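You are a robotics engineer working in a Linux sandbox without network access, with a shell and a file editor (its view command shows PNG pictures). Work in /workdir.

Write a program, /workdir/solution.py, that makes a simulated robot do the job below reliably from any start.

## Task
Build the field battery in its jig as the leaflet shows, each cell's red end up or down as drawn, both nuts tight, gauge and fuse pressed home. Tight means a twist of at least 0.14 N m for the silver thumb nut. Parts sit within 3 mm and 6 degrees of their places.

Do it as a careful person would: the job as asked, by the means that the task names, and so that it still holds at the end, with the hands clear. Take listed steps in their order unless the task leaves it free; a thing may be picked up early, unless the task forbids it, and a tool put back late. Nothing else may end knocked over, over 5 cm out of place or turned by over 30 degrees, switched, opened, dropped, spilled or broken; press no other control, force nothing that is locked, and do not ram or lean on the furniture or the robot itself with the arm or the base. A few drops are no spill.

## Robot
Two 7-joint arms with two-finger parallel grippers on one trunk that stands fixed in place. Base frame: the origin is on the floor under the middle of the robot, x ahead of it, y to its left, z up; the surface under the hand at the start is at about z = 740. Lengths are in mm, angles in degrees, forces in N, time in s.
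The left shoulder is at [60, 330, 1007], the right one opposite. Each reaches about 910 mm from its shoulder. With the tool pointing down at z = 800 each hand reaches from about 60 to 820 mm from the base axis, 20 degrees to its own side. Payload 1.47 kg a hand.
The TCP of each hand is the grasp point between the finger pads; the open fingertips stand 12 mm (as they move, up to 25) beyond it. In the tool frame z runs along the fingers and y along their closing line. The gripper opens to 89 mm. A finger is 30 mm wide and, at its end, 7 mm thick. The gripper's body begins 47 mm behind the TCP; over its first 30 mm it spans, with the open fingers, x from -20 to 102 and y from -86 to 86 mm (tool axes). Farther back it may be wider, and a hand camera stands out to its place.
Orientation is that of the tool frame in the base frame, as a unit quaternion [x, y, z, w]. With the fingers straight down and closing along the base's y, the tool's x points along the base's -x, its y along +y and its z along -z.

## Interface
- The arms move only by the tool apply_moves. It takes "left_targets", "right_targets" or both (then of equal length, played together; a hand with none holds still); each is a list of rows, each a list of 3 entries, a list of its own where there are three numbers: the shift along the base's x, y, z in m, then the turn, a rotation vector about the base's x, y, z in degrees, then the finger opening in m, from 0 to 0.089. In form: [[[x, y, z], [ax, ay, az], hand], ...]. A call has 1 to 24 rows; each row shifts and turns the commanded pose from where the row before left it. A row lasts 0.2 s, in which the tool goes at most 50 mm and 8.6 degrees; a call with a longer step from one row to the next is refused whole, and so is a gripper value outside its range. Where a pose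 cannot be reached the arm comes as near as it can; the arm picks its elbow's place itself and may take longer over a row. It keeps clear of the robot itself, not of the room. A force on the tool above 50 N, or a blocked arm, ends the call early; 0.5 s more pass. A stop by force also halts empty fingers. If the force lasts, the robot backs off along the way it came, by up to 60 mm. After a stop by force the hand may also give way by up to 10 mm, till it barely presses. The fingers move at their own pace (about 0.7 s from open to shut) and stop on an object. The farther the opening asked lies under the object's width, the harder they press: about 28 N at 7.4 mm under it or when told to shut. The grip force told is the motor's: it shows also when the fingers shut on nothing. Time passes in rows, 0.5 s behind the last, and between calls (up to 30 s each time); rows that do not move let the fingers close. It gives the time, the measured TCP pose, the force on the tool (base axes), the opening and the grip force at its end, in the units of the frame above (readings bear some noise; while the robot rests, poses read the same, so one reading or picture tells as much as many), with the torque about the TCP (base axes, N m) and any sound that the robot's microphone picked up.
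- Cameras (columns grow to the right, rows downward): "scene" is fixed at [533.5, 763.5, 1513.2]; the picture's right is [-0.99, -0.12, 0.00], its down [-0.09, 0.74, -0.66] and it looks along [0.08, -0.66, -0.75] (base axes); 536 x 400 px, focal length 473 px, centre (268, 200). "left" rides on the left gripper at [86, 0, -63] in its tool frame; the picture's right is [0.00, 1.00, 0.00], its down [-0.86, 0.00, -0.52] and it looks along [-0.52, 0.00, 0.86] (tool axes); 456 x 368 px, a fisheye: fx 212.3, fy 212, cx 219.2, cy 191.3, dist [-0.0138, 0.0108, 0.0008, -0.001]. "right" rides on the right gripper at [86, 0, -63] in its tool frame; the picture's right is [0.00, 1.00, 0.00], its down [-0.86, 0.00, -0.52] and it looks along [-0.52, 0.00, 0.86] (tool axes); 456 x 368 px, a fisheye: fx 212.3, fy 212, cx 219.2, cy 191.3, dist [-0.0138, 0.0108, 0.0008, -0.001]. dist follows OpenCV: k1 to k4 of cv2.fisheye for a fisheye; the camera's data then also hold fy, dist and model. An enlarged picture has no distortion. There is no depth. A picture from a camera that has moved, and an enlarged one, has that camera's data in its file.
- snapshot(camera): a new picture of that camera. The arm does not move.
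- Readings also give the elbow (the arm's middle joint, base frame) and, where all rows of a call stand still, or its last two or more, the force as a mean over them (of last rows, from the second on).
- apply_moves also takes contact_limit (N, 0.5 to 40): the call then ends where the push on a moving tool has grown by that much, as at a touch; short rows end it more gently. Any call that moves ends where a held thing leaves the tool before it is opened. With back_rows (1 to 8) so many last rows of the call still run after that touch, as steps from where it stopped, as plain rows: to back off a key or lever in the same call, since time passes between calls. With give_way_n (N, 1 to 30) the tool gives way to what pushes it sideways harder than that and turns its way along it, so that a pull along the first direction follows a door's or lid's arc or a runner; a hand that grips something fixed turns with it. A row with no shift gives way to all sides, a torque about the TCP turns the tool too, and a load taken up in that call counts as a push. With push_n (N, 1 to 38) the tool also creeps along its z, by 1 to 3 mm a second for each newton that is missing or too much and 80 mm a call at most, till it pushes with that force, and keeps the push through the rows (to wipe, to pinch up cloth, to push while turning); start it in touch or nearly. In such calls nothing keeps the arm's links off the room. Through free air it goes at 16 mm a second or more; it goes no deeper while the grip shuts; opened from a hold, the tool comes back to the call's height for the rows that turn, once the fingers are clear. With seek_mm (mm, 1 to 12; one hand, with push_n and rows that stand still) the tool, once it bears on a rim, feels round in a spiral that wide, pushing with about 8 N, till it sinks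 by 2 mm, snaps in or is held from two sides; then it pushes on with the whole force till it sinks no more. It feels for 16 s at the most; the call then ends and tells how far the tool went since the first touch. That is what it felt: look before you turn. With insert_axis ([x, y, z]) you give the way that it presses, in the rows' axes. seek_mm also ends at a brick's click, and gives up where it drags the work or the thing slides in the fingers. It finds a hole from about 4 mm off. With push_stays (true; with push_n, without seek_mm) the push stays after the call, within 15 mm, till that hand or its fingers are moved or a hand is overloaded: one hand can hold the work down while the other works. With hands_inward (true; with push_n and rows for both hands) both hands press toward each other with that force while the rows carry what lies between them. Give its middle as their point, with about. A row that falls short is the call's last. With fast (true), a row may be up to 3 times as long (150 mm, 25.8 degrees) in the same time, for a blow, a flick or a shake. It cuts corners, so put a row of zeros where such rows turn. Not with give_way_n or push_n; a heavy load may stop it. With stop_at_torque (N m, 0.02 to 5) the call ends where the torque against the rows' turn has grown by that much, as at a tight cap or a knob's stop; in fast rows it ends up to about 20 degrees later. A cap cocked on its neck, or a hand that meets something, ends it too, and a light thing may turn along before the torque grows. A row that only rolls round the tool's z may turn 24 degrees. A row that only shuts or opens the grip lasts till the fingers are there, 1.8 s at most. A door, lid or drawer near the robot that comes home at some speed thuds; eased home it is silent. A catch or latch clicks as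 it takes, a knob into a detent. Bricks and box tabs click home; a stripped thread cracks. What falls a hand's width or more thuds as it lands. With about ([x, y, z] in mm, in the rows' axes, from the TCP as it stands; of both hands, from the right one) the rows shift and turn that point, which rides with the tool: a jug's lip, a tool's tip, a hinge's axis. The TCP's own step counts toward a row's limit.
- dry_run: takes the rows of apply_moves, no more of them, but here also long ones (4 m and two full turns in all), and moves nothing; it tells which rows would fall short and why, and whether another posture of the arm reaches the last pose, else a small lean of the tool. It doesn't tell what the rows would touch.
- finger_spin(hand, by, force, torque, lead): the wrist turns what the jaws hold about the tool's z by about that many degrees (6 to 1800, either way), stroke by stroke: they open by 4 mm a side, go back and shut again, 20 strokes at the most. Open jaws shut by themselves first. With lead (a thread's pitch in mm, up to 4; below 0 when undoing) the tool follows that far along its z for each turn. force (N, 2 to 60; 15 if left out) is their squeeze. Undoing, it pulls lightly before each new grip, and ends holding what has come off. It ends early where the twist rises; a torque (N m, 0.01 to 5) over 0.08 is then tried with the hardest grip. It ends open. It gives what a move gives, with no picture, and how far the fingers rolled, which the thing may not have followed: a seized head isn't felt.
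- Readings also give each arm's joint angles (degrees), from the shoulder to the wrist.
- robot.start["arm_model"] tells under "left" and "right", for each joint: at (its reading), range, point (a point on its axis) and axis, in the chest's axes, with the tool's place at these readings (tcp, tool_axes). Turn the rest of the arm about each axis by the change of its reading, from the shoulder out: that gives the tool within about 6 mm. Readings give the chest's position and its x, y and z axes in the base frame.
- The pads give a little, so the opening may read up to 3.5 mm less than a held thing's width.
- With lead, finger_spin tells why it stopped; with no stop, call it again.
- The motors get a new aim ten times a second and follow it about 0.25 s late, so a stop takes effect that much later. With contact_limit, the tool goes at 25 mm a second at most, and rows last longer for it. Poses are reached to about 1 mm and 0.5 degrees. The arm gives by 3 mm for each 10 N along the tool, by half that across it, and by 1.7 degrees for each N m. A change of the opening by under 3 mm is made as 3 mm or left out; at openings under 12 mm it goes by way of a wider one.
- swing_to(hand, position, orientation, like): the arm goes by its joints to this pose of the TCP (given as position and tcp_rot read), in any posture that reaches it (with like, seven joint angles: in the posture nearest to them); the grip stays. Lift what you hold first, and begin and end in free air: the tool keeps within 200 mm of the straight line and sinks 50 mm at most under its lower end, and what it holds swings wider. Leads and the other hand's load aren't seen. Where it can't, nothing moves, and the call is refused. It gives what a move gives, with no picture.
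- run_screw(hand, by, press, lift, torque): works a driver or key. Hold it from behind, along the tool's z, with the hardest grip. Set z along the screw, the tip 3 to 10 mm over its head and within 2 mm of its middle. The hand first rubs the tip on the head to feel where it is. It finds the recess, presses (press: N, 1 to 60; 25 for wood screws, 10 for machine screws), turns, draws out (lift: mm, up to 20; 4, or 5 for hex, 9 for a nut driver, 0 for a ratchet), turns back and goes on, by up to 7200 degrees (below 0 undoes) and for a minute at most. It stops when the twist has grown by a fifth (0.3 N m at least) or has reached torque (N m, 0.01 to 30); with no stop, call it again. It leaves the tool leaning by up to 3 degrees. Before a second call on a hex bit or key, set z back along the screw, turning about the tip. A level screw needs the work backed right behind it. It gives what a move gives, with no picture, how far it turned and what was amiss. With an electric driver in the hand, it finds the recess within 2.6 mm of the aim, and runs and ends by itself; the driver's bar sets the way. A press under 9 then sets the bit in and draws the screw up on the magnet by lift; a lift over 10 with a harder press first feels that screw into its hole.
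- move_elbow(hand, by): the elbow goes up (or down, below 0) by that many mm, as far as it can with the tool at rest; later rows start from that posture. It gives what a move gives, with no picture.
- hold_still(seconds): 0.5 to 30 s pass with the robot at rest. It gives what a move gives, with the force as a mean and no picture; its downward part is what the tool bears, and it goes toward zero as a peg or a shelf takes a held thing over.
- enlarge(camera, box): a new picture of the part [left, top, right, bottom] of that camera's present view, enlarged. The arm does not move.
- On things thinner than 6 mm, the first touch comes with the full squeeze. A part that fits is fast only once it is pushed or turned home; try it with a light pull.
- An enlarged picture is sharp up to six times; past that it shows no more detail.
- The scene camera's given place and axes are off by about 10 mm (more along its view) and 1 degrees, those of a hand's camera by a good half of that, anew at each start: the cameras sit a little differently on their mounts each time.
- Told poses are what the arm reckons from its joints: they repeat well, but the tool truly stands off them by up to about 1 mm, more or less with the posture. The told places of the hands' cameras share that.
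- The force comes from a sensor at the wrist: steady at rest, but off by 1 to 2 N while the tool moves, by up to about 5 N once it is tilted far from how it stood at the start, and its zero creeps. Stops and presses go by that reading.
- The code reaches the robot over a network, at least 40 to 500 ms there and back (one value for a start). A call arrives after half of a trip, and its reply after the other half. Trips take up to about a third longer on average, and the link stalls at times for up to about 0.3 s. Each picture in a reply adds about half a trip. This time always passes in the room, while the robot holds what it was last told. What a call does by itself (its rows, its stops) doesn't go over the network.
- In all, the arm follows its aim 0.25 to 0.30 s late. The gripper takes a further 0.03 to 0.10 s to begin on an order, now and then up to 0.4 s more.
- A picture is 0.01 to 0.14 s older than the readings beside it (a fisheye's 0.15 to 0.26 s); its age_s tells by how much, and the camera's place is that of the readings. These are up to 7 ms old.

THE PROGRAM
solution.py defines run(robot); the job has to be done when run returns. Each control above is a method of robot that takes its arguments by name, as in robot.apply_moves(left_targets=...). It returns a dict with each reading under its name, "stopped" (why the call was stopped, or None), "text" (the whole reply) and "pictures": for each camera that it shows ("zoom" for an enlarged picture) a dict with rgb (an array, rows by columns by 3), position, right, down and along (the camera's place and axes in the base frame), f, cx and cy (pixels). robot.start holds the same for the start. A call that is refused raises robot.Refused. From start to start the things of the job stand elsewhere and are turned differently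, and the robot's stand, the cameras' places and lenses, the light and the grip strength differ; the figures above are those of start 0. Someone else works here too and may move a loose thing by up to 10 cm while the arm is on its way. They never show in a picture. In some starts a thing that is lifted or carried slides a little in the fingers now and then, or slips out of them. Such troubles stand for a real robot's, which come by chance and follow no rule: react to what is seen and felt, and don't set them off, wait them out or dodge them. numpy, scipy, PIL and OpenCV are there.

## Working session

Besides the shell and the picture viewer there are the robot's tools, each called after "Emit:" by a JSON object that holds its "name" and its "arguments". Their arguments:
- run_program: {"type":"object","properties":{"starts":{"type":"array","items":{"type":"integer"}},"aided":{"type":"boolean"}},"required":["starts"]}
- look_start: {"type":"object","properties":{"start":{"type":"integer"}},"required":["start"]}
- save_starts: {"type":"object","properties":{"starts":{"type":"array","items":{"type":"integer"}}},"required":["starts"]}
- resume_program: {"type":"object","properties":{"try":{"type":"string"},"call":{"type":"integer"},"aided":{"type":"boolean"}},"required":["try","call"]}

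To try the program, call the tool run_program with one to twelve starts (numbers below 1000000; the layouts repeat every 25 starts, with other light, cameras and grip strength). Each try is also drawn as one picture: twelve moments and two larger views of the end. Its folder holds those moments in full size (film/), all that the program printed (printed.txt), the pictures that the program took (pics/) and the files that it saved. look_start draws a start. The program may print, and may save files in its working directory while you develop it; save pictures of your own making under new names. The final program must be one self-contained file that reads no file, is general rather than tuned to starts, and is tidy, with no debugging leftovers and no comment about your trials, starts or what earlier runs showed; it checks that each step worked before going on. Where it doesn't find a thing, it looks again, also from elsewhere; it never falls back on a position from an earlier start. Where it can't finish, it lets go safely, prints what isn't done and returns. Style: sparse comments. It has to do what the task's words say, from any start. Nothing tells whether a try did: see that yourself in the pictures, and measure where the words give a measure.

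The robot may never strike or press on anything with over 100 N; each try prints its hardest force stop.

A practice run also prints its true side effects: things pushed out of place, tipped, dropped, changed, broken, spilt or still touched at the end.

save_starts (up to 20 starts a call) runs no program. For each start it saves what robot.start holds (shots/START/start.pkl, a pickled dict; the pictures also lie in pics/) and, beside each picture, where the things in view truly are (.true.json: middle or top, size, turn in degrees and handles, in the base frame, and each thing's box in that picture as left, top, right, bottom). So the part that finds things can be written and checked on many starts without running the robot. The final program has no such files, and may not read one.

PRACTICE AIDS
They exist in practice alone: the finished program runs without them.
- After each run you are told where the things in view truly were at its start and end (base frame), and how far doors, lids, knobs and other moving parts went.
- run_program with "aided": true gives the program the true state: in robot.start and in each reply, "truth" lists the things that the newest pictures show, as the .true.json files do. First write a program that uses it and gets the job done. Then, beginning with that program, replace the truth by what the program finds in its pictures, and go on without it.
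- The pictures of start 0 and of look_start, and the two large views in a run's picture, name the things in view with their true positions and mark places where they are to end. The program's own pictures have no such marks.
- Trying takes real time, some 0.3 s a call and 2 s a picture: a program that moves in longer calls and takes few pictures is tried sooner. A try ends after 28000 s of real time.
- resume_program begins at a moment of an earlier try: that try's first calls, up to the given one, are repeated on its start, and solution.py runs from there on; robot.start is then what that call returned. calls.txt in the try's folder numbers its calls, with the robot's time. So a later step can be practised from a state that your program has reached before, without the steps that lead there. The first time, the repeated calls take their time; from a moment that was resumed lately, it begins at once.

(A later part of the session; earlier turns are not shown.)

```bash
cd /workdir; cat src/d_arm.py; cat tr.py tx.py
```

```text
# ---------------------------------------------------------------- the arms

OPEN = 89.0
REACH = 642.0
CAMERA = Pose([86.2, 0, -63.1], rot([0, -31.1, 0]) @ rot([0, 0, 90]))


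class Trouble(Exception):
    pass


class Refusal(Trouble):
    pass


class Astray(Trouble):
    """A part is not where it should be; `places` are where to look for it."""

    def __init__(self, part, how, *places):
        super().__init__(f"the {part.kind.name} {how}")
        self.kind, self.places = part.kind, [part.middle, *places]


def is_level(pose):
    """Whether the tool points nearly sideways."""
    return between(pose.R[:, 2], -Z) > 75


class Link:
    """Passes calls to the robot and keeps the newest readings."""

    def __init__(self, robot):
        self.robot, self.state = robot, dict(robot.start)

    def call(self, name, **arguments):
        try:
            reply = getattr(self.robot, name)(**arguments)
        except self.robot.Refused as refusal:
            raise Refusal(f"{name} was refused: {refusal}")
        if "left_position" in reply:
            self.state = reply
        return reply


class Arm:
    def __init__(self, link, side):
        self.link, self.side = link, side
        self.sign = 1 if side == "left" else -1
        start = link.robot.start
        model = start["arm_model"][side]
        chest = Pose(start["chest position"], Rotation.from_matrix(np.array(start["chest axes"]).T).as_matrix())
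        self.q_ref = np.array(model["at"])
        self.low, self.high = np.array(model["range"]).T
        self.points, self.axes = chest @ model["point"], unit(np.array(model["axis"]) @ chest.R.T)
        self.tcp_ref = chest @ Pose(model["tcp"], Rotation.from_matrix(np.array(model["tool_axes"]).T).as_matrix())
        self.shoulder = self.points[0]
        self.camera, self.lens = CAMERA, start["pictures"][side]
        self.opening = OPEN
        self.load = None
        self.aim = self.pose

    def reading(self, name):
        return np.array(self.link.state[f"{self.side}_{name}"], float)

    @property
    def pose(self):
        return Pose(self.reading("position"), Rotation.from_quat(self.reading("tcp_rot")).as_matrix())

    @property
    def joints(self):
        return self.reading("joint angles")

    @property
    def width(self):
        return float(self.reading("gripper_width"))

    @property
    def force(self):
        return self.reading("mean force" if self.side + "_mean force" in self.link.state else "wrist_force")

    def carried(self, pose=None):
        return Thing(self.load.kind, (pose or self.pose) @ self.load.hold.inv)

    def forward(self, q):
        turns = Rotation.from_rotvec(self.axes * np.radians(q - self.q_ref)[:, None]).as_matrix()
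        R, t, points, axes = np.eye(3), np.zeros(3), np.empty((7, 3)), np.empty((7, 3))
        for i in range(7):
            points[i], axes[i] = R @ self.points[i] + t, R @ self.axes[i]
            t = t + R @ (self.points[i] - turns[i] @ self.points[i])
            R = R @ turns[i]
        return Pose(t, R) @ self.tcp_ref, points, axes

    def stretch(self, pose):
        """Least distance from the shoulder to the wrist's centre; the arm is straight at 649."""
        s = pose.inv @ self.shoulder + [0, 0, 247]
        return float(np.hypot(np.hypot(s[0], s[1]) - 76, s[2]))

    def attitude(self, pose):
        """The tool's lean from the vertical (a rotation vector), and its twist from camera-outward."""
        lean = unit(np.cross(-Z, pose.R[:, 2])) * between(-Z, pose.R[:, 2])
        return lean, wrap(azimuth(rot(-lean) @ pose.R[:, 0]) - azimuth(pose.p - self.shoulder))

    def within_reach(self, pose):
        return 200 < self.stretch(pose) < REACH and abs(self.attitude(pose)[1]) < 160

    def wrist(self, q):
        return self.forward(q)[1][5]

    def solve(self, pose, liked):
        q, low, high = liked.copy(), self.low + 10, self.high - 10
        for i in range(40):
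            now, points, axes = self.forward(q)
            error = np.r_[(pose.p - now.p) / 300, np.radians(rotvec(pose.R @ now.R.T))]
            if i > 8 and norm(error) < 1e-3:
                return q
            J = np.r_[np.cross(axes, now.p - points).T / 300, axes.T] * (i < 12 or (low < q) & (q < high))
            Ji = J.T @ np.linalg.inv(J @ J.T + 1e-4 * np.eye(6))
            step = np.degrees(Ji @ error) + (i < 8) * 0.4 * (np.eye(7) - Ji @ J) @ (liked - q)
            q = np.clip(q + step * min(1, 25 / max(abs(step).max(), 1e-9)), low, high)
        return None

    def posture(self, pose):
        """Joint angles that reach the pose with the elbow up and the wrist above the fingers, or None."""
        heading = azimuth(pose.p - 247 * pose.R[:, 2] - self.shoulder)
        lean = np.degrees(np.arcsin(np.clip(pose.R[:, 2] @ rot([0, 0, heading]) @ X, -1, 1)))
        twist = self.sign * self.attitude(pose)[1]
        for roll, bend in ((0, 65 - lean), (-120, 70), (120, 70))[:3 if is_level(pose) else 1]:
            q = self.solve(pose, np.array([-self.sign * heading, 20, 0, 95, roll, bend, twist - roll]))
            if q is not None and self.wrist(q)[2] > pose.p[2]:
                return q
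        return None

    def glide(self, a, b):
        """Poses on the way from a to b that never wind the wrist past its end."""
        (lean_a, twist_a), (lean_b, twist_b) = self.attitude(a), self.attitude(b)
        head_a, head_b = azimuth(a.p - self.shoulder), azimuth(b.p - self.shoulder)
        turn = twist_b - twist_a + wrap(head_b - head_a)
        n = int(max(norm(b.p - a.p) / 40, np.hypot(norm(lean_b - lean_a), turn) / 7.5)) + 1
        return [Pose(a.p + s * (b.p - a.p), rot(lean_a + s * (lean_b - lean_a)) @ tool(a.p, head_a + twist_a + s * turn).R)
                for s in np.arange(1, n + 1) / n]

    def rows(self, path, step=45.0, turn=8.4):
        rows, at = [], self.aim
        for goal in path:
            d, w = goal.p - at.p, rotvec(goal.R @ at.R.T)
            n = int(max(norm(d) / step, norm(w) / turn)) + 1
            rows += [[(d / n / 1000).tolist(), (w / n).tolist(), self.opening / 1000]] * n
            at = goal
        return rows

    def still(self, n):
        return [[[0, 0, 0], [0, 0, 0], self.opening / 1000]] * n

    def play(self, rows, loaded=False, **options):
        """Run the rows and keep track of the commanded pose; a loaded arm does not stand at it."""
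        for i in range(0, len(rows), 24):
            reply = self.link.call("apply_moves", **{self.side + "_targets": rows[i:i + 24]}, **options)
            for shift, turn, _ in rows[i:i + 24]:
                self.aim = Pose(self.aim.p + 1000 * np.array(shift), rot(turn) @ self.aim.R)
            if reply["stopped"] or "push_n" in options:
                self.aim = self.pose
                break
            if not loaded:
                off = self.aim.inv @ self.pose
                self.aim = self.aim.nudged(np.r_[off.p, rotvec(off.R)] * (0.25 if self.at(self.aim, 1.5) else 1))
        self.check_grip()
        return reply

    def check_grip(self):
        if self.load:
            part, before = self.carried(), self.load.last_held
            self.load.last_held = part.middle
            if self.width < self.load.width - 3:
                self.load = None
                raise Astray(part, "slipped out of the fingers", before)

    def move(self, *path, step=45.0, rest=0, **options):
        return self.play(self.rows(path, step) + self.still(rest), **options)

    def at(self, pose, within=3.0):
        return norm(self.pose.p - pose.p) < within and norm(rotvec(self.pose.R @ pose.R.T)) < within

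    def grip(self, opening):
        self.opening = float(np.clip(opening, 0, OPEN))
        self.play(self.still(1), loaded=True)

    def close_on(self, width):
        """Grip hard; true if the fingers meet something of that width."""
        self.grip(width - 12)
        self.play(self.still(2), loaded=True)
        return abs(self.width - width + 1) < 3

    def bear_down(self, force, deepest):
        """Push straight down with this force, yielding sideways, then ease off; true if the force came."""
        self.play(self.still(3), loaded=True)
        free, push = self.force, np.zeros(3)
        for _ in range(20):
            if push[2] < force and self.pose.p[2] > deepest:
                self.move(self.aim.shifted([*0.25 * push[:2], -np.clip(0.3 * (force - push[2]), 1, 3)]), rest=3, loaded=True)
                push = self.force - free
                log(f"{self.pose.p[2] - deepest:.1f}:{push[2]:.0f}/{norm(push[:2]):.0f}")
        self.move(self.pose, step=4, rest=2, loaded=True)
        return push[2] >= force

    def is_anchored(self, force):
        """Try what the fingers hold with a light pull."""
        start = self.pose
        self.move(start, rest=2, loaded=True)
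        held = self.move(start.shifted(Z * 2.5 * force), step=0.5, loaded=True, contact_limit=force)["stopped"]
        self.move(start, loaded=True)
        return bool(held)

    def let_go(self, opening):
        self.load = None
        self.grip(opening)

    def swing_way(self, posture):
        """The tool's poses as the joints go straight to this posture."""
        return [self.forward(q)[0] for q in np.linspace(self.joints, posture, 25)]

    def swing(self, pose, posture):
        stages = np.linspace(self.joints, posture, int(abs(posture - self.joints).max() / 150) + 2)[1:-1]
        for goal, q in [(self.forward(q)[0], q) for q in stages] + [(pose, posture)]:
            self.link.call("swing_to", hand=self.side, position=goal.p.tolist(),
                           orientation=Rotation.from_matrix(goal.R).as_quat().tolist(), like=q.tolist())
            self.aim = self.pose
            self.check_grip()

    def view(self, picture):
        return View(picture, self.pose @ self.camera, [Thing(hand_kind(round(self.width + 1), False), self.pose)])

    def snapshot(self):
        return self.view(self.link.call("snapshot", camera=self.side)["pictures"][self.side])

    def zoom(self, points, margin=6):
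        """An enlarged picture that holds these points as far as the camera sees them."""
        h, w = self.lens["rgb"].shape[:2]
        uv = np.clip(self.view(self.lens).project(np.atleast_2d(points)), 20, [w - 20, h - 20])
        middle, half = (uv.min(0) + uv.max(0)) / 2, np.maximum((uv.max(0) - uv.min(0)) / 2 + margin, 35)
        box = np.clip(np.r_[middle - half, middle + half], 0, [w, h, w, h])
        return self.view(self.link.call("enlarge", camera=self.side, box=[int(round(b)) for b in box])["pictures"]["zoom"])
"tr.py run [starts]: only the lines with events"
import sys,glob,pickle,re
for d in sorted(glob.glob(f'/workdir/runs/{int(sys.argv[1]):03d}_*'),key=lambda d:int(d.split('start')[-1])):
    if len(sys.argv)>2 and d.split('start')[-1] not in sys.argv[2:]: continue
    L=pickle.load(open(d+'/log.pkl','rb')); T=L.get('text','').split('\n'); print('==',d.split('/')[-1],round(L['marks'][-1]['wall']))
    for i,l in enumerate(T):
        nxt=T[i+1] if i+1<len(T) else ''
        if re.search('TROUBLE|FORCED|SEATED|GAVE|SLID|SEEK|search|Trace|Error|put down',l) or re.match('TROUBLE|GAVE',nxt) or len(re.findall(r' t-?\d',l))>5:
            l=re.sub(r'(-?[\d.]+:-?\d+/\d+ )+(-?[\d.]+:-?\d+/\d+ )',r'..\2',l); l=re.sub(r'truth \d+','',l); l=re.sub(r'( t-?[\d.]+( m[\d.]+)?){6,}',lambda m:f' taps*{m.group(0).count(" t")}',l); l=re.sub(r'/[01]\.\d\b','',l)
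            print('  ',l.replace('0.','.')[:330])
"tx.py run [starts] : the logs of a run"
import sys,glob,pickle
for d in sorted(glob.glob(f'/workdir/runs/{int(sys.argv[1]):03d}_*')):
    if len(sys.argv)>2 and d.split('start')[-1] not in sys.argv[2:]: continue
    L=pickle.load(open(d+'/log.pkl','rb')); print('==',d.split('/')[-1]); print(L.get('text'))
```

```bash
cd /workdir; cat src/e_find.py
```

```text
# ---------------------------------------------------------------- finding things

BENCH = ((-490, 350), (-300, 240))


def settle(views, thing, slack, reaches=(6, 4, 3, 2, 2), covers=(), axes=UPRIGHT):
    """Fit the thing's pose to the edges in the views; `slack` is how far it may be off along and about `axes`."""
    start, pivot = thing.pose, Pose(thing.middle, axes)
    x, free = np.zeros(6), np.flatnonzero(slack)

    def placed(x):
        return pivot.nudged(x * slack) @ pivot.inv @ start

    for reach in reaches:
        matches, weights = [], []
        for view in views:
            P, uv, normal = visible_edges(view, thing, covers)
            if len(P):
                offset, weight = match_edges(view, uv, normal, reach)
                matches.append((view, P, uv + normal * offset[:, None], normal))
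                weights.append(weight)
        if not matches:
            break

        def misfit(x):
            return np.concatenate([((v.project(placed(x) @ P) - uv) * n).sum(1) for v, P, uv, n in matches])

        e, step = misfit(x), np.zeros(len(free))
        J = np.array([(misfit(x + 1e-3 * np.eye(6)[i]) - e) / 1e-3 for i in free]).T
        for _ in range(6):
            w = 0.3 * np.concatenate(weights) / (1 + ((e + J @ step) / (0.3 * reach)) ** 2)
            step = -np.linalg.solve(J.T @ (J * w[:, None]) + np.eye(len(free)), J.T @ (w * e) + x[free])
        x[free] += step
        thing.pose = placed(x)
    return thing


def agreement(views, thing, covers=(), within=1.0):
    """The share of the thing's visible edges that the pictures show."""
    hits = [[0.0] * 5]
    for view in views:
        P, uv, normal = visible_edges(view, thing, covers)
        if len(P):
            offset, weight = match_edges(view, uv, normal, 3)
            hits.append((abs(offset) < within) * np.clip(2.5 * weight, 0, 1))
    return float(np.mean(np.concatenate(hits)))


def markings(views, thing, covers=()):
    """How well the thing's coloured marks show where they should."""
    shown = []
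    for view in views:
        for point, colour in thing.kind.marks:
            p = thing.pose @ [point]
            uv = view.project(p)
            if view.inside(uv)[0] and view.unhidden(p, [thing, *covers])[0]:
                shown.append(view.sample(view.colours[colour], uv)[0])
    return float(np.mean(shown)) if shown else 0.5


def grid(x, y, z, cell):
    return np.stack(np.meshgrid(np.arange(*x, cell), np.arange(*y, cell), [z], indexing="ij"), -1)[:, :, 0]


def outline(lx, ly, yaw, cell, rounded=False):
    """A small map of the distance outside a rectangle or circle, and of the side (0 to 3) each point is on."""
    s = np.arange(-(n := int(np.hypot(lx, ly) / 2 / cell + 20 / cell)), n + 1) * cell
    p = np.stack(np.meshgrid(s, s, indexing="ij"), -1) @ rot([0, 0, yaw])[:2, :2]
    dx, dy = abs(p[..., 0]) - lx / 2, abs(p[..., 1]) - ly / 2
    side = np.where(dx > dy, p[..., 0] > 0, 2 + (p[..., 1] > 0))
    return np.linalg.norm(p, axis=-1) - lx / 2 if rounded else np.maximum(dx, dy), side


def mean_over(image, mask):
    return cv2.filter2D(image, -1, mask.astype(np.float32) / mask.sum(), borderType=cv2.BORDER_CONSTANT)


def spot_jig(view, near=(600, 0), half=520, cell=3.0, yaws=range(-180, 0, 3)):
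    """The wooden ring round a dark middle, with a score."""
    places = grid(*((c - half - 130, c + half + 130) for c in near[:2]), TABLE + 7, cell)
    uv = view.project(places)
    rgb = view.sample(view.rgb, uv).astype(np.float32) * view.inside(uv)[..., None]
    warm = np.log((rgb[..., 0] + 15) / (rgb[..., 2] + 15)).clip(-0.3, 0.8)
    found = []
    for yaw in yaws:
        d, side = outline(212, 72, yaw, cell)
        ring = np.minimum(*(mean_over(warm, (abs(d) < 4) & (side == i)) for i in (2, 3)))
        score = ring - np.maximum(mean_over(warm, d < -9), mean_over(warm, abs(d - 14) < 4))
        k = np.unravel_index(score.argmax(), score.shape)
        found.append((float(score[k]), flat(*places[k][:2], TABLE, yaw)))
    return max(found, key=lambda f: f[0])


def take_grey(view, jig):
    """Set the view's white balance from the bare table in it."""
    uv = view.project(jig @ grid((-480, 310), (-280, 120), 0, 5.0)).reshape(-1, 2)
    rgb = view.sample(view.rgb, uv[view.inside(uv)]).astype(float) + 1
    plain = (rgb.max(1) < 1.45 * rgb.min(1)) & (rgb.min(1) > 35)
    if plain.sum() > 20:
        view.grey = np.median(rgb[plain], axis=0)
    return view


def spot_leaflet(views, jig):
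    """The pale sheet that leans behind the jig."""
    x, y = np.meshgrid(np.arange(-260, 261, 10), np.arange(70, 280, 5))
    places = np.stack([x, y, 0 * x], -1).reshape(-1, 1, 3)
    along = np.linspace(-200, 200, 14)
    inner = [[a, 0, 6] for a in along] + [[a, 0, h] for a in (-204, 204) for h in (20, 50, 80)]
    outer = [[a, -8, 0] for a in along] + [[a, 0, h] for a in (-222, 222) for h in (20, 50, 80)]
    found = []
    for yaw in range(-40, 41, 2):
        R, score = rot([0, 0, yaw]) @ rot([-30, 0, 0]), 0
        for view in views:
            a, b = (view.project(jig @ (places + np.array(p) @ R.T)) for p in (inner, outer))
            step = view.sample(view.colours["bright"], a) - view.sample(view.colours["bright"], b)
            score = score + (step * view.inside(a) * view.inside(b)).mean(1)
        found.append((score.max(), jig @ Pose(places[score.argmax(), 0], R)))
    return Thing(LEAFLET, max(found, key=lambda f: f[0])[1])


def colour_plan(views, colour, places, heights, covers):
    """How much of the colour shows over each place; tall things count most where seen from the side."""
    total, count = 0, 1e-6
    for view in views:
        free = view.uncovered(covers)
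        for h in heights:
            p = places + Z * h
            uv, ray = view.project(p), p - view.pose.p
            weight = view.inside(uv) * view.sample(free, uv) * (ray @ view.pose.R[:, 2] > 20)
            distance = np.linalg.norm(ray, axis=-1)
            if len(heights) > 1:
                weight = weight * (view.f[0] / distance) ** 2 * np.clip(np.hypot(*ray.T[:2]).T / distance - 0.25, 0.01, 0.3)
            else:
                weight = weight * (view.f[0] * ray[..., 2] / distance ** 2) ** 4
            total, count = total + weight * view.sample(view.colours[colour], uv), count + weight
    return np.where(count > 2e-6, total / count, 0.35 * (colour == "black")).astype(np.float32)


def height_under(point, things):
    """How far the rack or the tray raises what stands at this point."""
    under = [t for t in things if t.kind in (RACK, TRAY) and np.all(abs(t.pose.inv @ point)[:2] < t.kind.size[:2] / 2)]
    return max([t.kind.size[2] for t in under], default=0.0)


def candidates(views, kind, rest, region, covers, taken, most, cell=2.0):
    """Poses in which the kind's colour fills the outline of its coloured patch, with scores."""
    frame, xs, ys = region
    places = frame @ grid(xs, ys, 0, cell)
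    lx, ly, lz = abs(rest) @ kind.patch[1]
    level = (kind.resting(rest, 0, 0, 0, 0) @ kind.patch[0])[2]
    rounded = kind.turns > 2 and abs(rest[2, 2]) > 0.5
    plan = colour_plan(views, kind.colour, places, np.linspace(6, lz - 4, 6) if lz > 40 else [level + 0.3 * lz],
                       [c for c in covers if c.kind not in (RACK, TRAY)])
    yaws, scores = [0] if rounded else np.arange(0, 180, 4 if lx > 100 else 10), []
    for yaw in yaws:
        d, side = outline(lx, ly, yaw, cell, rounded)
        round_it = np.sort([mean_over(plan, (abs(d - 6) < 2.5) & (side == i)) for i in range(4)], 0)
        scores.append(mean_over(plan, d < -1) - (round_it[2] + round_it[3]) / 2)
    score, turn = np.max(scores, 0), np.argmax(scores, 0)
    found = []
    while len(found) < most and score.max() > 0.04:
        k = np.unravel_index(score.argmax(), score.shape)
        pose = kind.resting(rest, 0, 0, frame.yaw + yaws[turn[k]], frame.p[2])
        pose = pose.shifted((places[k] - pose @ kind.patch[0]) * [1, 1, 0] + Z * height_under(places[k], covers))
        if not any(overlap(Thing(kind, pose), other) for other in taken):
            found.append((float(score[k]), pose))
        score[np.linalg.norm(places - places[k], axis=-1) < min(20, 0.5 * min(lx, ly) + 7)] = 0
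    return found


def edge_strength(view, points, across):
    """The mean contrast across the edge points of each of several poses."""
    uv = view.project(points)
    change = view.sample(view.tone, uv + across) - view.sample(view.tone, uv - across)
    return np.sqrt(np.minimum(np.linalg.norm(change, axis=-1), 0.5)).mean(1)


def sweep(view, thing, turns, span, covers=(), axes=UPRIGHT):
    """Turn the thing about the last of the axes and shift it along the others, to where its edges are strongest."""
    pivot, start, best = Pose(thing.pose @ thing.kind.patch[0], axes), thing.pose, (-1, thing.pose)
    pixel = norm(view.pose.p - pivot.p) / view.f[0]
    step = max(1.5 * pixel, span / 7)
    shifts = grid((-span, span + 0.01), (-span, span + 0.01), 0, step).reshape(-1, 1, 3) @ axes.T
    for turn in turns:
        thing.pose = pivot.nudged([0, 0, 0, 0, 0, turn]) @ pivot.inv @ start
        P, _, normal = visible_edges(view, thing, covers)
        if len(P) > 5:
            some = slice(None, None, len(P) // 150 + 1)
            strength = edge_strength(view, thing.pose @ P[some] + shifts, normal[some] * step / pixel)
            if strength.max() > best[0]:
                best = (strength.max(), thing.pose.shifted(shifts[strength.argmax(), 0]))
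    thing.pose = best[1]
    return thing


def anneal(views, tints, thing, covers):
    """Shift and tip the thing at random, ever less, to where its colour (`tints`) and its edges show best."""
    kind, dice = thing.kind, np.random.default_rng(0)
    spread = np.repeat([6, min(20, 1400 / kind.size.max())], 3)
    for scale in 0.78 ** np.arange(10):
        pivot, moves = thing.pose @ kind.patch[0], dice.normal(size=(500, 6)) * spread * scale * (np.arange(500) > 0)[:, None]
        turns, score = rot(moves[:, 3:]).transpose(0, 2, 1), 0

        def moved(points):
            return pivot + moves[:, None, :3] + (thing.pose @ points - pivot) @ turns

        for view in views:
            P, _, normal = visible_edges(view, thing, covers)
            some = slice(None, None, len(P) // 80 + 1)
            score = score + view.sample(tints[view], view.project(moved(kind.core))).mean(1)
            if len(P) > 5:
                score = score + 1.5 * edge_strength(view, moved(P[some]), normal[some] * (1 + 5 * scale))
        best = moves[score.argmax()]
        thing.pose = Pose(pivot + best[:3], rot(best[3:])) @ Pose(-pivot) @ thing.pose
    return thing


def as_seen(view, thing):
    """A copy of the thing's kind whose edges are those that the view shows of it."""
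    P, uv, normal = visible_edges(view, thing)
    offset, weight = match_edges(view, uv, normal, 6)
    axes = view.pose.R[:, :2].T @ thing.pose.R
    pixel = (view.pose.inv @ thing.pose @ P)[:, 2] / view.f[0]
    points, tangents = P + (normal * (offset * pixel)[:, None]) @ axes, np.c_[normal[:, 1], -normal[:, 0]] @ axes
    kind = copy(thing.kind)
    kind.shape = Shape().add(points[weight > 0.4], tangents[weight > 0.4])
    return kind


class Load:
    """A part in the fingers; `hold` is the tool's pose in the part's axes."""

    def __init__(self, arm, thing, view):
        self.arm, self.kind, self.width = arm, thing.kind, arm.width
        self.hold, self.look = thing.pose.inv @ arm.pose, as_seen(view, thing)
        self.down, self.last_held = -arm.pose.R[2], thing.middle

    def check(self, view):
        """Follow the part if it has slid between the pads; true if the picture shows how it is held."""
        tcp = self.arm.pose
        held, axes = tcp @ self.hold.inv, tcp.R @ ON_SIDE

        def merit(part):
            moved = norm(part.middle - held @ self.kind.middle) + norm(rotvec(part.pose.R @ held.R.T)) / 3
            return agreement([view], part, (), 1.5) - 0.01 * min(moved, 8)

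        def best_of(poses):
            fits = [settle([view], Thing(self.look, pose), (1, 1, 0.1, 0.1, 0.1, 1.5), (6, 4, 3, 2), (), axes) for pose in poses]
            return max(fits, key=merit)

        def slid(part, drops, turns):
            ways = [-Z] + [tcp.R @ self.down] * int(between(tcp.R @ self.down, -Z) > 10)
            pivots = [tcp.nudged([0, 0, 0, 0, turn, 0]) @ tcp.inv for turn in turns]
            return [part.pose.shifted(way * drop) for way in ways for drop in drops] + [pivot @ part.pose for pivot in pivots]

        best = before = Thing(self.look, held)
        for drops, turns in ((np.arange(-3, 9, 0.75), range(-12, 13, 2)), (np.arange(-9, 30, 0.75), range(-30, 31, 2))):
            if merit(best) < 0.85:
                best = max(best, best_of(slid(before, drops, turns)), key=merit)
        log(f"m{merit(before):.2f}")
        if merit(best) > merit(before) + 0.1:
            log("SLID", round(merit(best), 2), (tcp.R.T @ (best.middle - held @ self.kind.middle)).round(1), rotvec(tcp.R.T @ best.pose.R @ self.hold.R).round())
            self.hold = best.pose.inv @ tcp
        return merit(best) > 0.5

    def confirm(self, view):
        if not self.check(view):
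            raise Trouble(f"the {self.kind.name} has shifted in the fingers")


def seeing(views, point, most=3):
    """The sharpest views of this point, one from each standpoint."""
    good = []
    for v in sorted(views, key=lambda v: norm(v.pose.p - point) / v.f[0]):
        fresh = all(norm(v.pose.p - other.pose.p) > 20 for other in good)
        if fresh and v.inside(v.project(point), 15) and (v.pose.inv @ point)[2] > 20 and v.unhidden(point[None])[0]:
            good.append(v)
    return good[:most]


def headings(view, kind, rest, pose, covers):
    """A rough pose turned to fit the view, either way round where that matters."""
    rounded = kind.turns > 2 and rest is not ON_END
    turns = [0] if rounded else np.arange(-30, 31, 1.5) if kind in (LID, BLACK) else np.arange(-10, 11, 2.5)
    return [sweep(view, Thing(kind, pose), np.add(turns, half), 7 if kind in (CELL, BLACK) else 4, covers)
            for half in ((0, 180) if kind.turns == 1 or abs(rest[2, 2]) < 0.5 else (0,))]


def find(views, kind, region, covers, most=1, taken=(), falls=()):
    """Up to `most` things of this kind that stand on the bench, the surest first."""
    found = []
    for rest in kind.rests + falls:
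        for score, pose in candidates(views, kind, rest, region, covers, taken, 2 * most + (8 if kind is BLACK else 3)):
            shown = seeing(views, pose @ kind.middle)
            for thing in headings(shown[0], kind, rest, pose, covers) if shown else ():
                settle(shown[:1], thing, (5, 5, 0.3 if kind.size[0] > 100 else 1.5, 0, 0, 5), (4, 3, 2), covers)
                fit, marks = agreement(shown[:1], thing, covers, 1.3), markings(shown[:2], thing, covers)
                found.append((fit + score + 0.5 * marks, thing, shown))
    things = []
    for sure, thing, shown in sorted(found, key=lambda f: -f[0]):
        if sure > 1.25 and len(things) < most and not any(overlap(thing, other) for other in [*things, *taken]):
            log(f"{kind.name[:3]}{sure:.2f}")
            level = TABLE + height_under(thing.middle, covers) + thing.extent[2] / 2
            sight = shown[0].pose.p - thing.middle
            thing.pose = thing.pose.shifted(sight / sight[2] * (level - thing.middle[2]))
            things.append(thing)
    return things


def unrolled(thing):
    """The pose without the turn that does not show on a round part."""
    kind, axis = thing.kind, thing.pose.R[:, 2]
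    if kind.turns <= 2:
        return thing.pose
    axis = -axis if kind is NUT and axis[2] < 0 else axis
    R = rot([0, 0, azimuth(axis)]) @ rot([0, between(axis, Z), 0])
    return Pose(thing.middle - R @ kind.middle, R)


def credit(views, thing, covers):
    """How well the views bear the thing out, though each may show it a little aside."""
    shown, fits = seeing(views, thing.middle), []
    sunk = np.any([other.holds(thing.pose @ thing.kind.core) for other in covers], 0).mean()
    if len(shown) < 2 or thing.bottom < TABLE - 6 or sunk > 0.12:
        return 0.0
    for view in shown:
        seen = settle([view], Thing(thing.kind, thing.pose), (0.5, 0.5, 0, 0, 0, 0), (5, 3, 2), covers, view.pose.R)
        fits.append(agreement([view], seen, covers, 1.3) + 0.5 * markings([view], seen, covers))
    return float(np.mean(fits))


def find_astray(views, kind, region, things):
    """A part that may have fallen anyhow, also on other things; None if the views do not show it."""
    frame, xs, ys = region
    alike = [t for t in things if t.kind in (kind, LEAFLET)]
    tints = {view: view.colours[kind.colour] * view.uncovered(alike) for view in views}
    guesses = [(score, rest, pose) for lift in range(0, 109, 12) for rest in kind.rests + kind.falls
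               for score, pose in candidates(views, kind, rest, (frame.shifted(Z * lift), xs, ys), alike, (), 3)]
    cloud = np.concatenate([thing.cloud for thing in things])
    standing = find(views, kind, region, things, 2, [t for t in things if t.kind in (kind, JIG)], kind.falls)
    found = [(credit(views, thing, things) + 0.1, thing) for thing in standing]
    for _, rest, pose in sorted(guesses, key=lambda guess: -guess[0])[:14]:
        shown = seeing(views, pose @ kind.middle)
        for guess in headings(shown[0], kind, rest, pose, things) if len(shown) > 1 else ():
            for start in (guess, anneal(shown, tints, Thing(kind, guess.pose), things)):
                thing = Thing(kind, unrolled(settle(shown, start, (4, 4, 4, 4, 4, 4), (10, 7, 5, 3, 2), things)), True)
                found.append((credit(views, thing, things) - 0.2 * (thing.gap(cloud) > 6), thing))
    sure, thing = max(found, key=lambda f: f[0], default=(0, None))
    log("astray", np.round(sorted((f[0] for f in found), reverse=True)[:3], 2), thing and (thing.propped, (frame.inv @ thing.middle).round().tolist()))
    return thing if sure > 1.0 else None


def other_way_round(view, thing, covers):
    """The thing with its ends exchanged, if the view shows it so; else None."""
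    kind = thing.kind
    turn = rot([0, 0, 180]) if kind.turns == 1 else OVERTURNED
    turned = Thing(kind, thing.pose @ Pose(kind.patch[0] - turn @ kind.patch[0], turn))
    settle([view], turned, (2, 2, 0, 0, 0, 2), (4, 3, 2), covers)
    as_is, reversed_ = (agreement([view], t, covers, 1.5) + markings([view], t, covers) for t in (thing, turned))
    log(f"r{as_is - reversed_:.2f}")
    return turned if reversed_ > as_is + 0.1 else None


def overlap(a, b):
    """Whether the middle of either lies over the other."""
    def over(a, b):
        p = b.pose.inv @ np.r_[a.middle[:2], b.middle[2]] - b.kind.middle
        return np.all(abs(p) < b.kind.size / 2 + 4)

    return over(a, b) or over(b, a)
```

```bash
cd /workdir; python tr.py 31 73 74 77 84 2>&1 | cut -c1-260 | grep -v "^   search" | head -90; python tr.py 31 81 85 87 90 91 92 | cut -c1-200
```

```text
== 031_start73 1692
   pick cell right 2.9 tilt 30 @87 s.94 r.21 s.96 s.93 s.86 m.58 SLID .88 [-.3  .   .1] [-.  . -.] a.72 m.84 a.80 in -3.5 end -.4 s.87 r.12 
   pick cell left 1.1 tilt 0 @251 s.96 r.38 s.95 s.89 s.77 m.87 h.89 h.93 h.90 m.66 SLID .88 [ 1.3 -.   .5] [-.  3. -.] a.88 m.94 a.75 in -4.4 end .1 s.76 r.48 
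   pick cell left 8.8 tilt 30 @296 s.68 
   TROUBLE the cell is not as it was @302 cel2.05 astray [1.2  1.18 1.17] (True, [-138.0, -214.0, 7.0]) 
   pick cell left 11.6 tilt 39 @306 s.64 s.78 s.78 s.77 put down m.87 end 19.3 
   pick cell left 5.0 tilt 20 @325 s.36 
   TROUBLE the cell is not as it was @327 cel1.97 astray [1.29 1.29 1.27] (True, [11.0, -189.0, 12.0]) 
   pick cell left 2.0 tilt 7 @331 s.81 s.83 s.88 s.84 put down m.83 end 14.6 
   pick cell right 7.4 tilt 20 @350 s.67 
   TROUBLE the cell is not as it was @356 cel2.06 astray [1.07 1.04 1.04] (True, [26.0, -221.0, 17.0]) 
   pick cell right 1.4 tilt 2 @364 s.90 s.93 s.91 s.95 put down m.78 end 1.1 
   pick cell right 7.4 tilt 20 @386 s.63 
   TROUBLE the cell is not as it was @388 cel1.97 astray [1.04 1.03 1.02] (True, [2.0, -222.0, 19.0]) 
   pick cell right 1.4 tilt 0 @396 s.97 s.93 s.90 s.93 put down m.66 end 1.2 
   pick cell right 7.4 tilt 20 @418 s.64 
   TROUBLE the cell is not as it was @420 cel1.97 astray [1.09 1.09 1.09] (True, [19.0, -221.0, 19.0]) 
   pick cell right 1.4 tilt 1 @428 s.96 s.92 s.91 s.92 put down m.72 end 1.5 
   pick cell right 7.4 tilt 20 @450 s.71 
   TROUBLE the cell is not as it was @452 cel1.98 astray [1.12 1.12 1.12] (True, [2.0, -221.0, 18.0]) 
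   pick cell right 1.4 tilt 1 @460 s.93 s.93 s.89 s.92 put down m.68 SLID .78 [-.2  .  -. ] [ .  . -.] end 1.2 
   GAVE UP it takes too many moves @482 
== 031_start74 4093
   pick cell left 3.4 tilt 30 @57 s.96 r.15 s.94 s.78 s.72 m.84 a.85 m.86 a.87 in -1.9 SEEK [ 1.7  .  -2.1] end -1.9 s.93 r-.05 
   pick cell left 2.5 tilt 20 @129 s.92 r.36 s.79 s.83 s.73 m.95 a.93 m.92 a.84 in -1.7 SEEK [-1.7 -.2 -.8] end -.7 s.96 r.33 
   pick cell right 3.5 tilt 30 @209 s.53 
   TROUBLE the cell is not as it was @215 cel1.74 astray [1.24 .93 .9 ] (False, [-268.0, -218.0, 32.0]) 
   pick cell left 1.1 tilt 0 @268 s.97 r.37 s.96 s.92 s.86 m.90 h.94 h.94 h.94 m.81 SLID .92 [-.4  .2  .1] [ . -.  .] a.85 m.81 a.83 in -4.3 end 2.9 s.80 r.42 
   pick blue block right 5.5 tilt 15 @369 s.76 s.85 s.84 s.84 m.79 a.86 m.73 SLID .86 [-.2  .  -. ] [ . -.  .] a.71 in -3.3 end 1.7 s.69 
   pick black block right 5.0 tilt 10 @397 s.97 s.92 s.94 s.90 m.66 SLID .87 [-1.5  .   1.2] [-. -1. -.] a.81 m.85 a.76 in -2.5 end .6 s.77 
   pick nut left 2.9 tilt 15 @445 s.90 s.67 s.62 s.77 m.88 a.88 m.85 a.90 in -1.2 SEEK [-.7  .6 -.7] end -.7 s.73 
   pick nut left 4.1 tilt 40 @473 s.96 s.78 s.78 s.79 m.95 a.88 m.95 a.86 in -1.4 SEEK [ .4  .7 -.6] end -.6 s.75 
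   press right 10 2.3 @886 
   TROUBLE the gauge does not go home @887 ..8.4:24/1 
   press right 10 2.7 @904 
   TROUBLE the gauge does not go home @905 ..8.3:24/1 
   press right 10 2.6 @922 
   GAVE UP the gauge does not go home @923 
== 031_start77 3798
   pick cell right 2.9 tilt 30 @57 s.58 
   TROUBLE the cell is not as it was @62 cel1.57 astray [1.16 .83 .82] (False, [-21.0, -267.0, 32.0]) 
   pick cell left 2.4 tilt 30 @125 s.74 
   TROUBLE the cell is not as it was @127 cel1.86 astray [1.17 1.04 1.03] (False, [-306.0, 2.0, 32.0]) 
   pick cell left 2.5 tilt 20 @155 s.86 r.36 s.81 s.79 s.83 m.89 a.94 m.85 a.79 in -1.6 SEEK [-2.  -.7 -.9] end -.8 s.97 r.47 
   pick cell right 3.2 tilt 30 @179 s.85 r.66 s.78 s.81 s.83 m.89 a.75 m.82 a.74 in -.4 SEEK [ 1.3  .9 -.6] end -.5 s.87 r.81 
   pick cell left 4.0 tilt 15 @207 s.81 r.56 s.77 s.77 s.84 m.77 a.90 m.84 a.82 in -1.4 SEEK [ .5 -1.  -.6] end -.5 s.90 r.60 
   pick frame right 3.2 tilt 20 @329 s.95 s.44 
   TROUBLE the frame does not show between the fingers @333 fra1.57 astray [1.35 1.14 .89] (False, [-6.0, -12.0, 9.0]) 
   pick red block right 6.8 tilt 40 @371 s.96 s.75 s.83 s.80 m.66 SLID .81 [ 1.1 -.1 -.9] [ .  1. -.] a.73 m.90 a.76 in -4.1 end .8 s.81 
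   press left 15 -6.0 @911 
   TROUBLE the fuse does not go home @912 ..-.5:21/6 
   press left 15 -6.6 @933 
   TROUBLE the fuse does not go home @934 ..-15.2:20/5 
   press left 15 -21.2 @955 
   GAVE UP the fuse does not go home @956 
== 031_start84 3071
   pick gauge right 2.5 tilt 15 @57 s.93 r1.08 s.89 s.86 s.77 put down 
   TROUBLE the gauge slipped out of the fingers @74 astray [1.2  1.2  1.17] (True, [139.0, -89.0, 21.0]) 
   pick cell left 2.5 tilt 15 @105 s.96 r.32 s.78 s.74 s.88 m.85 a.94 m.83 a.79 in -.6 SEEK [.4 .1 .4] end .4 s.96 r.33 
   pick cell left 2.4 tilt 30 @129 s.94 r.37 s.78 s.64 s.75 
   TROUBLE the cell slipped out of the fingers @142 cel2.09 astray [1.2  1.06 1.05] (False, [-393.0, -214.0, 9.0]) 
   pick cell left 2.5 tilt 20 @170 s.93 r.43 s.85 s.80 s.82 m.91 a.94 m.89 a.68 in -1.9 SEEK [-.7  3.  -.4] end -.3 s.81 r.39 
   pick cell left 4.0 tilt 15 @223 s.93 r.52 s.80 s.73 s.82 m.86 a.91 m.88 a.83 in -.4 SEEK [ 2.   .6 -.1] end .2 s.89 r.46 
   pick cell left 2.5 tilt 0 @298 s.85 r.34 s.76 s.79 s.79 put down m.88 end 1.9 
   pick lid right 6.0 tilt 20 @458 s.93 s.90 s.95 s.96 m.92 a.79 t1.1 m.89 t-.1 t.4 end 18.1 m.93 a.86 t.0 t.0 end 17.5 m.93 a.88 t.1 t.1 end 17.0 
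   TROUBLE the lid does not go into its place @504 put down m.91 end .3 
   pick lid right 5.9 tilt 20 @512 s.96 s.93 s.93 s.93 
   TROUBLE the lid slipped out of the fingers @526 lid1.55 astray [1.22 .94 .91] (False, [18.0, -13.0, 5.0]) 
   pick lid right 6.0 tilt 20 @530 s.94 s.95 s.94 s.93 m.91 a.83 t-.0 t.0 end 17.6 m.91 a.84 t-.0 t-.1 end 17.0 m.93 a.86 t.0 t.0 end 16.5 
   TROUBLE the lid does not go into its place @572 put down m.89 end .0 
   pick lid right 5.9 tilt 20 @581 s.95 s.93 s.90 s.92 m.93 a.85 t-.1 t.1 end 17.5 m.95 a.85 t.2 t-.1 end 17.0 m.92 a.86 t-.1 t.0 end 16.8 
   TROUBLE the lid does not go into its place @623 put down 
   pick lid right 5.9 tilt 20 @652 s.95 s.93 s.92 s.91 m.96 a.84 t.0 t2.2 m.93 t2.5 m.92 t.0 end 17.8 m.95 a.83 t.0 t-.2 end 17.6 m.93 a.85 t.2 t-.1 end 17.3 
   TROUBLE the lid does not go into its place @705 put down m.96 end .3 
   pick lid right 5.9 tilt 20 @713 s.96 s.90 s.92 s.90 m.94 a.89 t-.0 t.0 end 17.6 m.95 a.81 t-.1 t.0 end 17.2 m.94 a.85 t.0 t-.0 end 16.6 
   TROUBLE the lid does not go into its place @755 put down m.97 end .3 
   pick lid right 5.9 tilt 20 @763 s.95 s.93 s.93 s.89 m.94 a.84 t.0 t-.1 end 17.4 m.94 a.80 t1.5 m.93 t.1 t-.0 end 17.0 m.95 a.84 t.7 t-.4 end 16.6 
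   TROUBLE the lid does not go into its place @809 put down m.95 end -.1 
   pick lid right 5.9 tilt 20 @818 s.95 s.93 s.90 s.89 m.95 a.80 t.4 t-.4 end 17.9 m.94 a.85 t.1 t-.0 end 17.5 m.95 a.83 t.1 t-.1 end 17.1 
   TROUBLE the lid does not go into its place @860 put down m.96 end .2 
   pick lid right 5.9 tilt 20 @868 s.97 s.94 s.91 s.90 
   TROUBLE the lid slipped out of the fingers @880 lid1.60 astray [1.31 1.02 .  ] (False, [.0, -20.0, 5.0]) 
   pick lid right 5.9 tilt 20 @889 s.97 s.94 s.93 s.90 m.61 SLID .89 [-2. -.  5.] [ . -. -.] a.82 t.1 t1.4 m.93 t1.3 m.93 t.1 end 17.5 
   TROUBLE the lid slipped out of the fingers @924 lid1.80 astray [1.35 1.23 1.23] (False, [35.0, -74.0, 5.0]) 
   TROUBLE there is no way to bring a lid to its place @928 
   TROUBLE there is no way to bring a lid to its place @955 
   GAVE UP there is no way to bring a lid to its place @955 
== 031_start81 3530
   pick cell right 2.1 tilt 10 @56 s.96 r.49 s.93 s.74 s.87 m.88 a.97 m.91 a.88 in -1.0 SEEK [-.6  .4 -.3] end -.1 s.88 r.45 
   pick cell left 2.5 tilt 15 @83 s.90 r.47 s.88 s.85 s.70 m.88 a.92 m.87 a.77 in -1.2 SEEK [-2.2 -.3 -1.4] end -1.3 s.93 r.45 
   pick cell left 2.8 tilt 20 @139 s.89 r.40 s.86 s.90 s.87 m.95 a.90 m.89 a.79 in -1.5 SEEK [-.2  2.3 -.5] end -.5 s.85 r.53 
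   pick cell left 4.3 tilt 20 @195 s.90 r.49 s.74 s.79 s.87 m.84 a.74 m.82 a.77 in -1.4 SEEK [ 1.5 -.6 -.1] end .0 s.80 r.56 
   pick cell left 2.8 tilt 30 @223 s.84 r.48 s.72 s.70 s.72 m.80 SLID .92 [-.1  .   .1] [-.  . -.] NOSWING h.94 h.90 h.81 m.88 a.97 m.82 a.88 in -3.8 end 1.3 s.83 r.64 
   pick cell left 2.4 tilt 30 @269 s.84 r.36 s.78 s.73 s.79 m.92 NOSWING h.95 h.88 h.77 m.70 SLID .9 [-2.1  .   .1] [-. -4. -.] a.90 m.86 a.84 in -1.4 SEEK [1.3 1.6 .5] end .6 s.80 r.76 
   pick red block right 4.8 tilt 0 @344 s.96 s.91 s.85 s.72 m.80 a.73 m.83 a.80 in -2.2 SEEK [-3.5 -1.9  3.5] end 3.4 m.50 SLID .83 [-.2 -.   2.8] [-. -1. -.] a.72 m.92 a.71 in -4.9 end .1 s.96 
   pick black block right 4.6 tilt 0 @400 s.97 s.86 s.78 s.78 m.29 SLID .88 [ .5 -.   .9] [-.  1.  .] a.87 m.89 a.73 in -4.1 end .9 s.86 
   pick nut right 2.5 tilt 10 @449 s.93 s.64 s.63 s.70 m.85 a.94 m.86 a.95 in -1.2 SEEK [-.4  .3 -.9] end -.9 s.61 
== 031_start85 4099
   pick cell right 2.4 tilt 15 @140 s.92 r.30 s.89 s.89 s.88 m.69 a.94 m.58 a.84 in 4.8 SEEK [-.3  .6 15.8] end 15.9 m.62 a.94 m.73 a.82 in 2.8 SEEK [ .5 -1.2 13.7] end 13.8 m.72 a.92 m.67 a.84 in .8 
   TROUBLE the cell does not go into its place @182 put down m.63 end 12.5 
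   pick cell left 4.1 tilt 40 @214 s.92 r.76 s.84 s.70 s.61 
   TROUBLE the cell slipped out of the fingers @231 cel2.17 astray [1.38 1.07 1.06] (False, [-178.0, 31.0, 9.0]) 
   pick cell left 4.1 tilt 40 @235 s.89 r.79 s.80 s.73 s.74 m.86 a.85 m.73 SLID .86 [-1.  -.   1.3] [. . .] a.84 in -4.4 end -1.6 s.86 r.73 
   pick cell left 1.1 tilt 0 @259 s.94 r.33 s.95 s.85 s.83 m.81 h.94 h.95 h.89 m.72 SLID .91 [ .1  .1 -.4] [-.  . -.] a.94 m.84 a.89 in -4.8 end 1.4 s.96 r.53 
   pick cell left 3.7 tilt 20 @352 s.80 r.46 s.80 s.65 s.79 
   TROUBLE the cell slipped out of the fingers @368 cel1.81 astray [1.06 1.06 1.06] (True, [-182.0, 36.0, 8.0]) 
   pick cell left 4.3 tilt 20 @373 s.79 s.87 s.90 s.96 put down m.79 SLID .93 [-.3  .   .2] [-. -3. -.] end 1.8 
   pick black block right 5.8 tilt 10 @504 s.92 s.97 s.97 s.92 m.70 SLID .84 [-1.7  .   1.3] [-. -1.  .] a.93 m.86 a.79 in -2.1 SEEK [ .7 -2.6 -1.8] end -1.8 s.95 
   pick nut left 3.8 tilt 30 @585 s.14 
   TROUBLE the nut is not as it was @587 nut2.31 nut1.54 astray [1.47 1.19 1.19] (False, [-168.0, -38.0, 6.0]) 
   pick gauge right 4.1 tilt 10 @870 s.97 r1.14 s.76 s.79 s.67 m.52 SLID .92 [.1 .  2. ] [-.  2.  .] a.85 m.93 a.83 ..4.3:19/1 s.86 r.00 ..6.1:25/3 
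   pick fuse right 4.9 tilt 20 @932 s.86 r.23 s.93 s.91 s.86 put down m.72 end .0 
== 031_start87 3209
   pick cell right 1.6 tilt 10 @111 s.96 r.46 s.96 s.91 s.89 m.92 a.96 m.85 a.88 in -1.5 SEEK [ 1.8  1.1 -.4] end -.2 s.96 r.38 
   pick cell right 2.3 tilt 15 @139 s.93 r.53 s.96 s.88 s.86 m.94 a.94 m.90 a.85 in -1.0 SEEK [-.6 -.2 -.3] end -.3 s.95 r.39 
   pick cell right 3.9 tilt 10 @187 s.95 r.62 s.89 s.82 s.79 m.87 a.93 m.86 a.84 in -1.3 SEEK [-2.5 -2.7  .2] end .2 s.91 r.49 
   pick nut left 2.7 tilt 15 @428 s.92 s.71 s.61 s.64 m.93 a.88 m.95 a.80 in -1.7 SEEK [-1.4  .2 -1.5] end -1.5 s.67 
   pick nut left 3.6 tilt 30 @456 s.92 s.71 s.67 s.68 m.96 a.86 m.97 a.79 in -2.2 SEEK [ 1.3 -.5 -2. ] end -2.0 s.75 
== 031_start90 3699
   pick cell left 2.5 tilt 15 @84 s.69 
   TROUBLE the cell is not as it was @90 cel1.62 astray [1.12 .98 .89] (False, [-211.0, -14.0, 32.0]) 
   pick cell left 2.5 tilt 15 @94 s.75 r.08 s.66 s.73 s.79 m.72 a.94 m.81 a.89 in -4.7 end 8.2 m.76 a.93 m.83 a.88 in -4.1 end 8.0 m.75 a.95 m.84 a.83 in -4.2 end 8.1 
   TROUBLE the cell does not go into its place @133 put down m.83 end -5.8 
   pick cell left 4.1 tilt 40 @221 s.79 r.66 s.53 s.56 s.60 m.94 a.77 m.94 a.86 in -3.6 end -5.1 m.90 a.86 m.93 a.92 in -4.0 end -5.1 m.87 a.86 m.90 a.93 in -4.4 end -4.9 
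   TROUBLE the cell does not go into its place @263 put down m.66 SLID .78 [-.6  .1  .8] [. . .] end -6.9 
   pick cell left 4.0 tilt 15 @299 s.78 r.43 s.66 s.65 s.72 m.77 a.91 m.79 a.85 in -3.8 end -4.8 m.78 a.92 m.84 a.88 in -3.9 end 5.2 m.79 a.91 m.80 a.89 in -3.5 end -5.0 
   TROUBLE the cell does not go into its place @344 put down m.69 end -5.8 
   pick nut left 3.6 tilt 30 @624 s.92 s.80 s.77 s.79 m.94 a.68 m.95 a.76 in -.8 SEEK [ .2  .8 -.3] end -.3 s.80 
== 031_start91 3256
   pick cell left 2.5 tilt 20 @136 s.95 r.30 s.95 s.94 s.88 m.94 a.96 m.92 a.84 in -2.2 SEEK [-.   .8 -.7] end -.6 s.97 r.37 
   pick fuse right 2.8 tilt 0 @804 s.93 r.26 s.92 s.89 s.85 put down m.82 end .0 
== 031_start92 3864
   pick cell left 2.2 tilt 15 @144 s.95 r.37 s.95 s.97 s.89 m.93 a.96 m.91 a.87 in -1.6 SEEK [ 1.7  .5 -.6] end -.4 s.94 r.29 
   pick red block right 7.2 tilt 40 @340 s.83 s.12 
   TROUBLE the red block does not show between the fingers @344 red2.32 astray [1.56 1.26 1.26] (False, [157.0, 86.0, 7.0]) 
   pick fuse right 9.1 tilt 5 @778 s.95 r.02 s.93 s.90 s.79 
   TROUBLE the fuse slipped out of the fingers @798 fus2.45 astray [1.43 1.24 1.24] (False, [278.0, 12.0, 3.0]) 
   pick fuse right 4.0 tilt 10 @802 s.96 r.21 s.80 s.81 s.74 put down m.76 end .1 
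```

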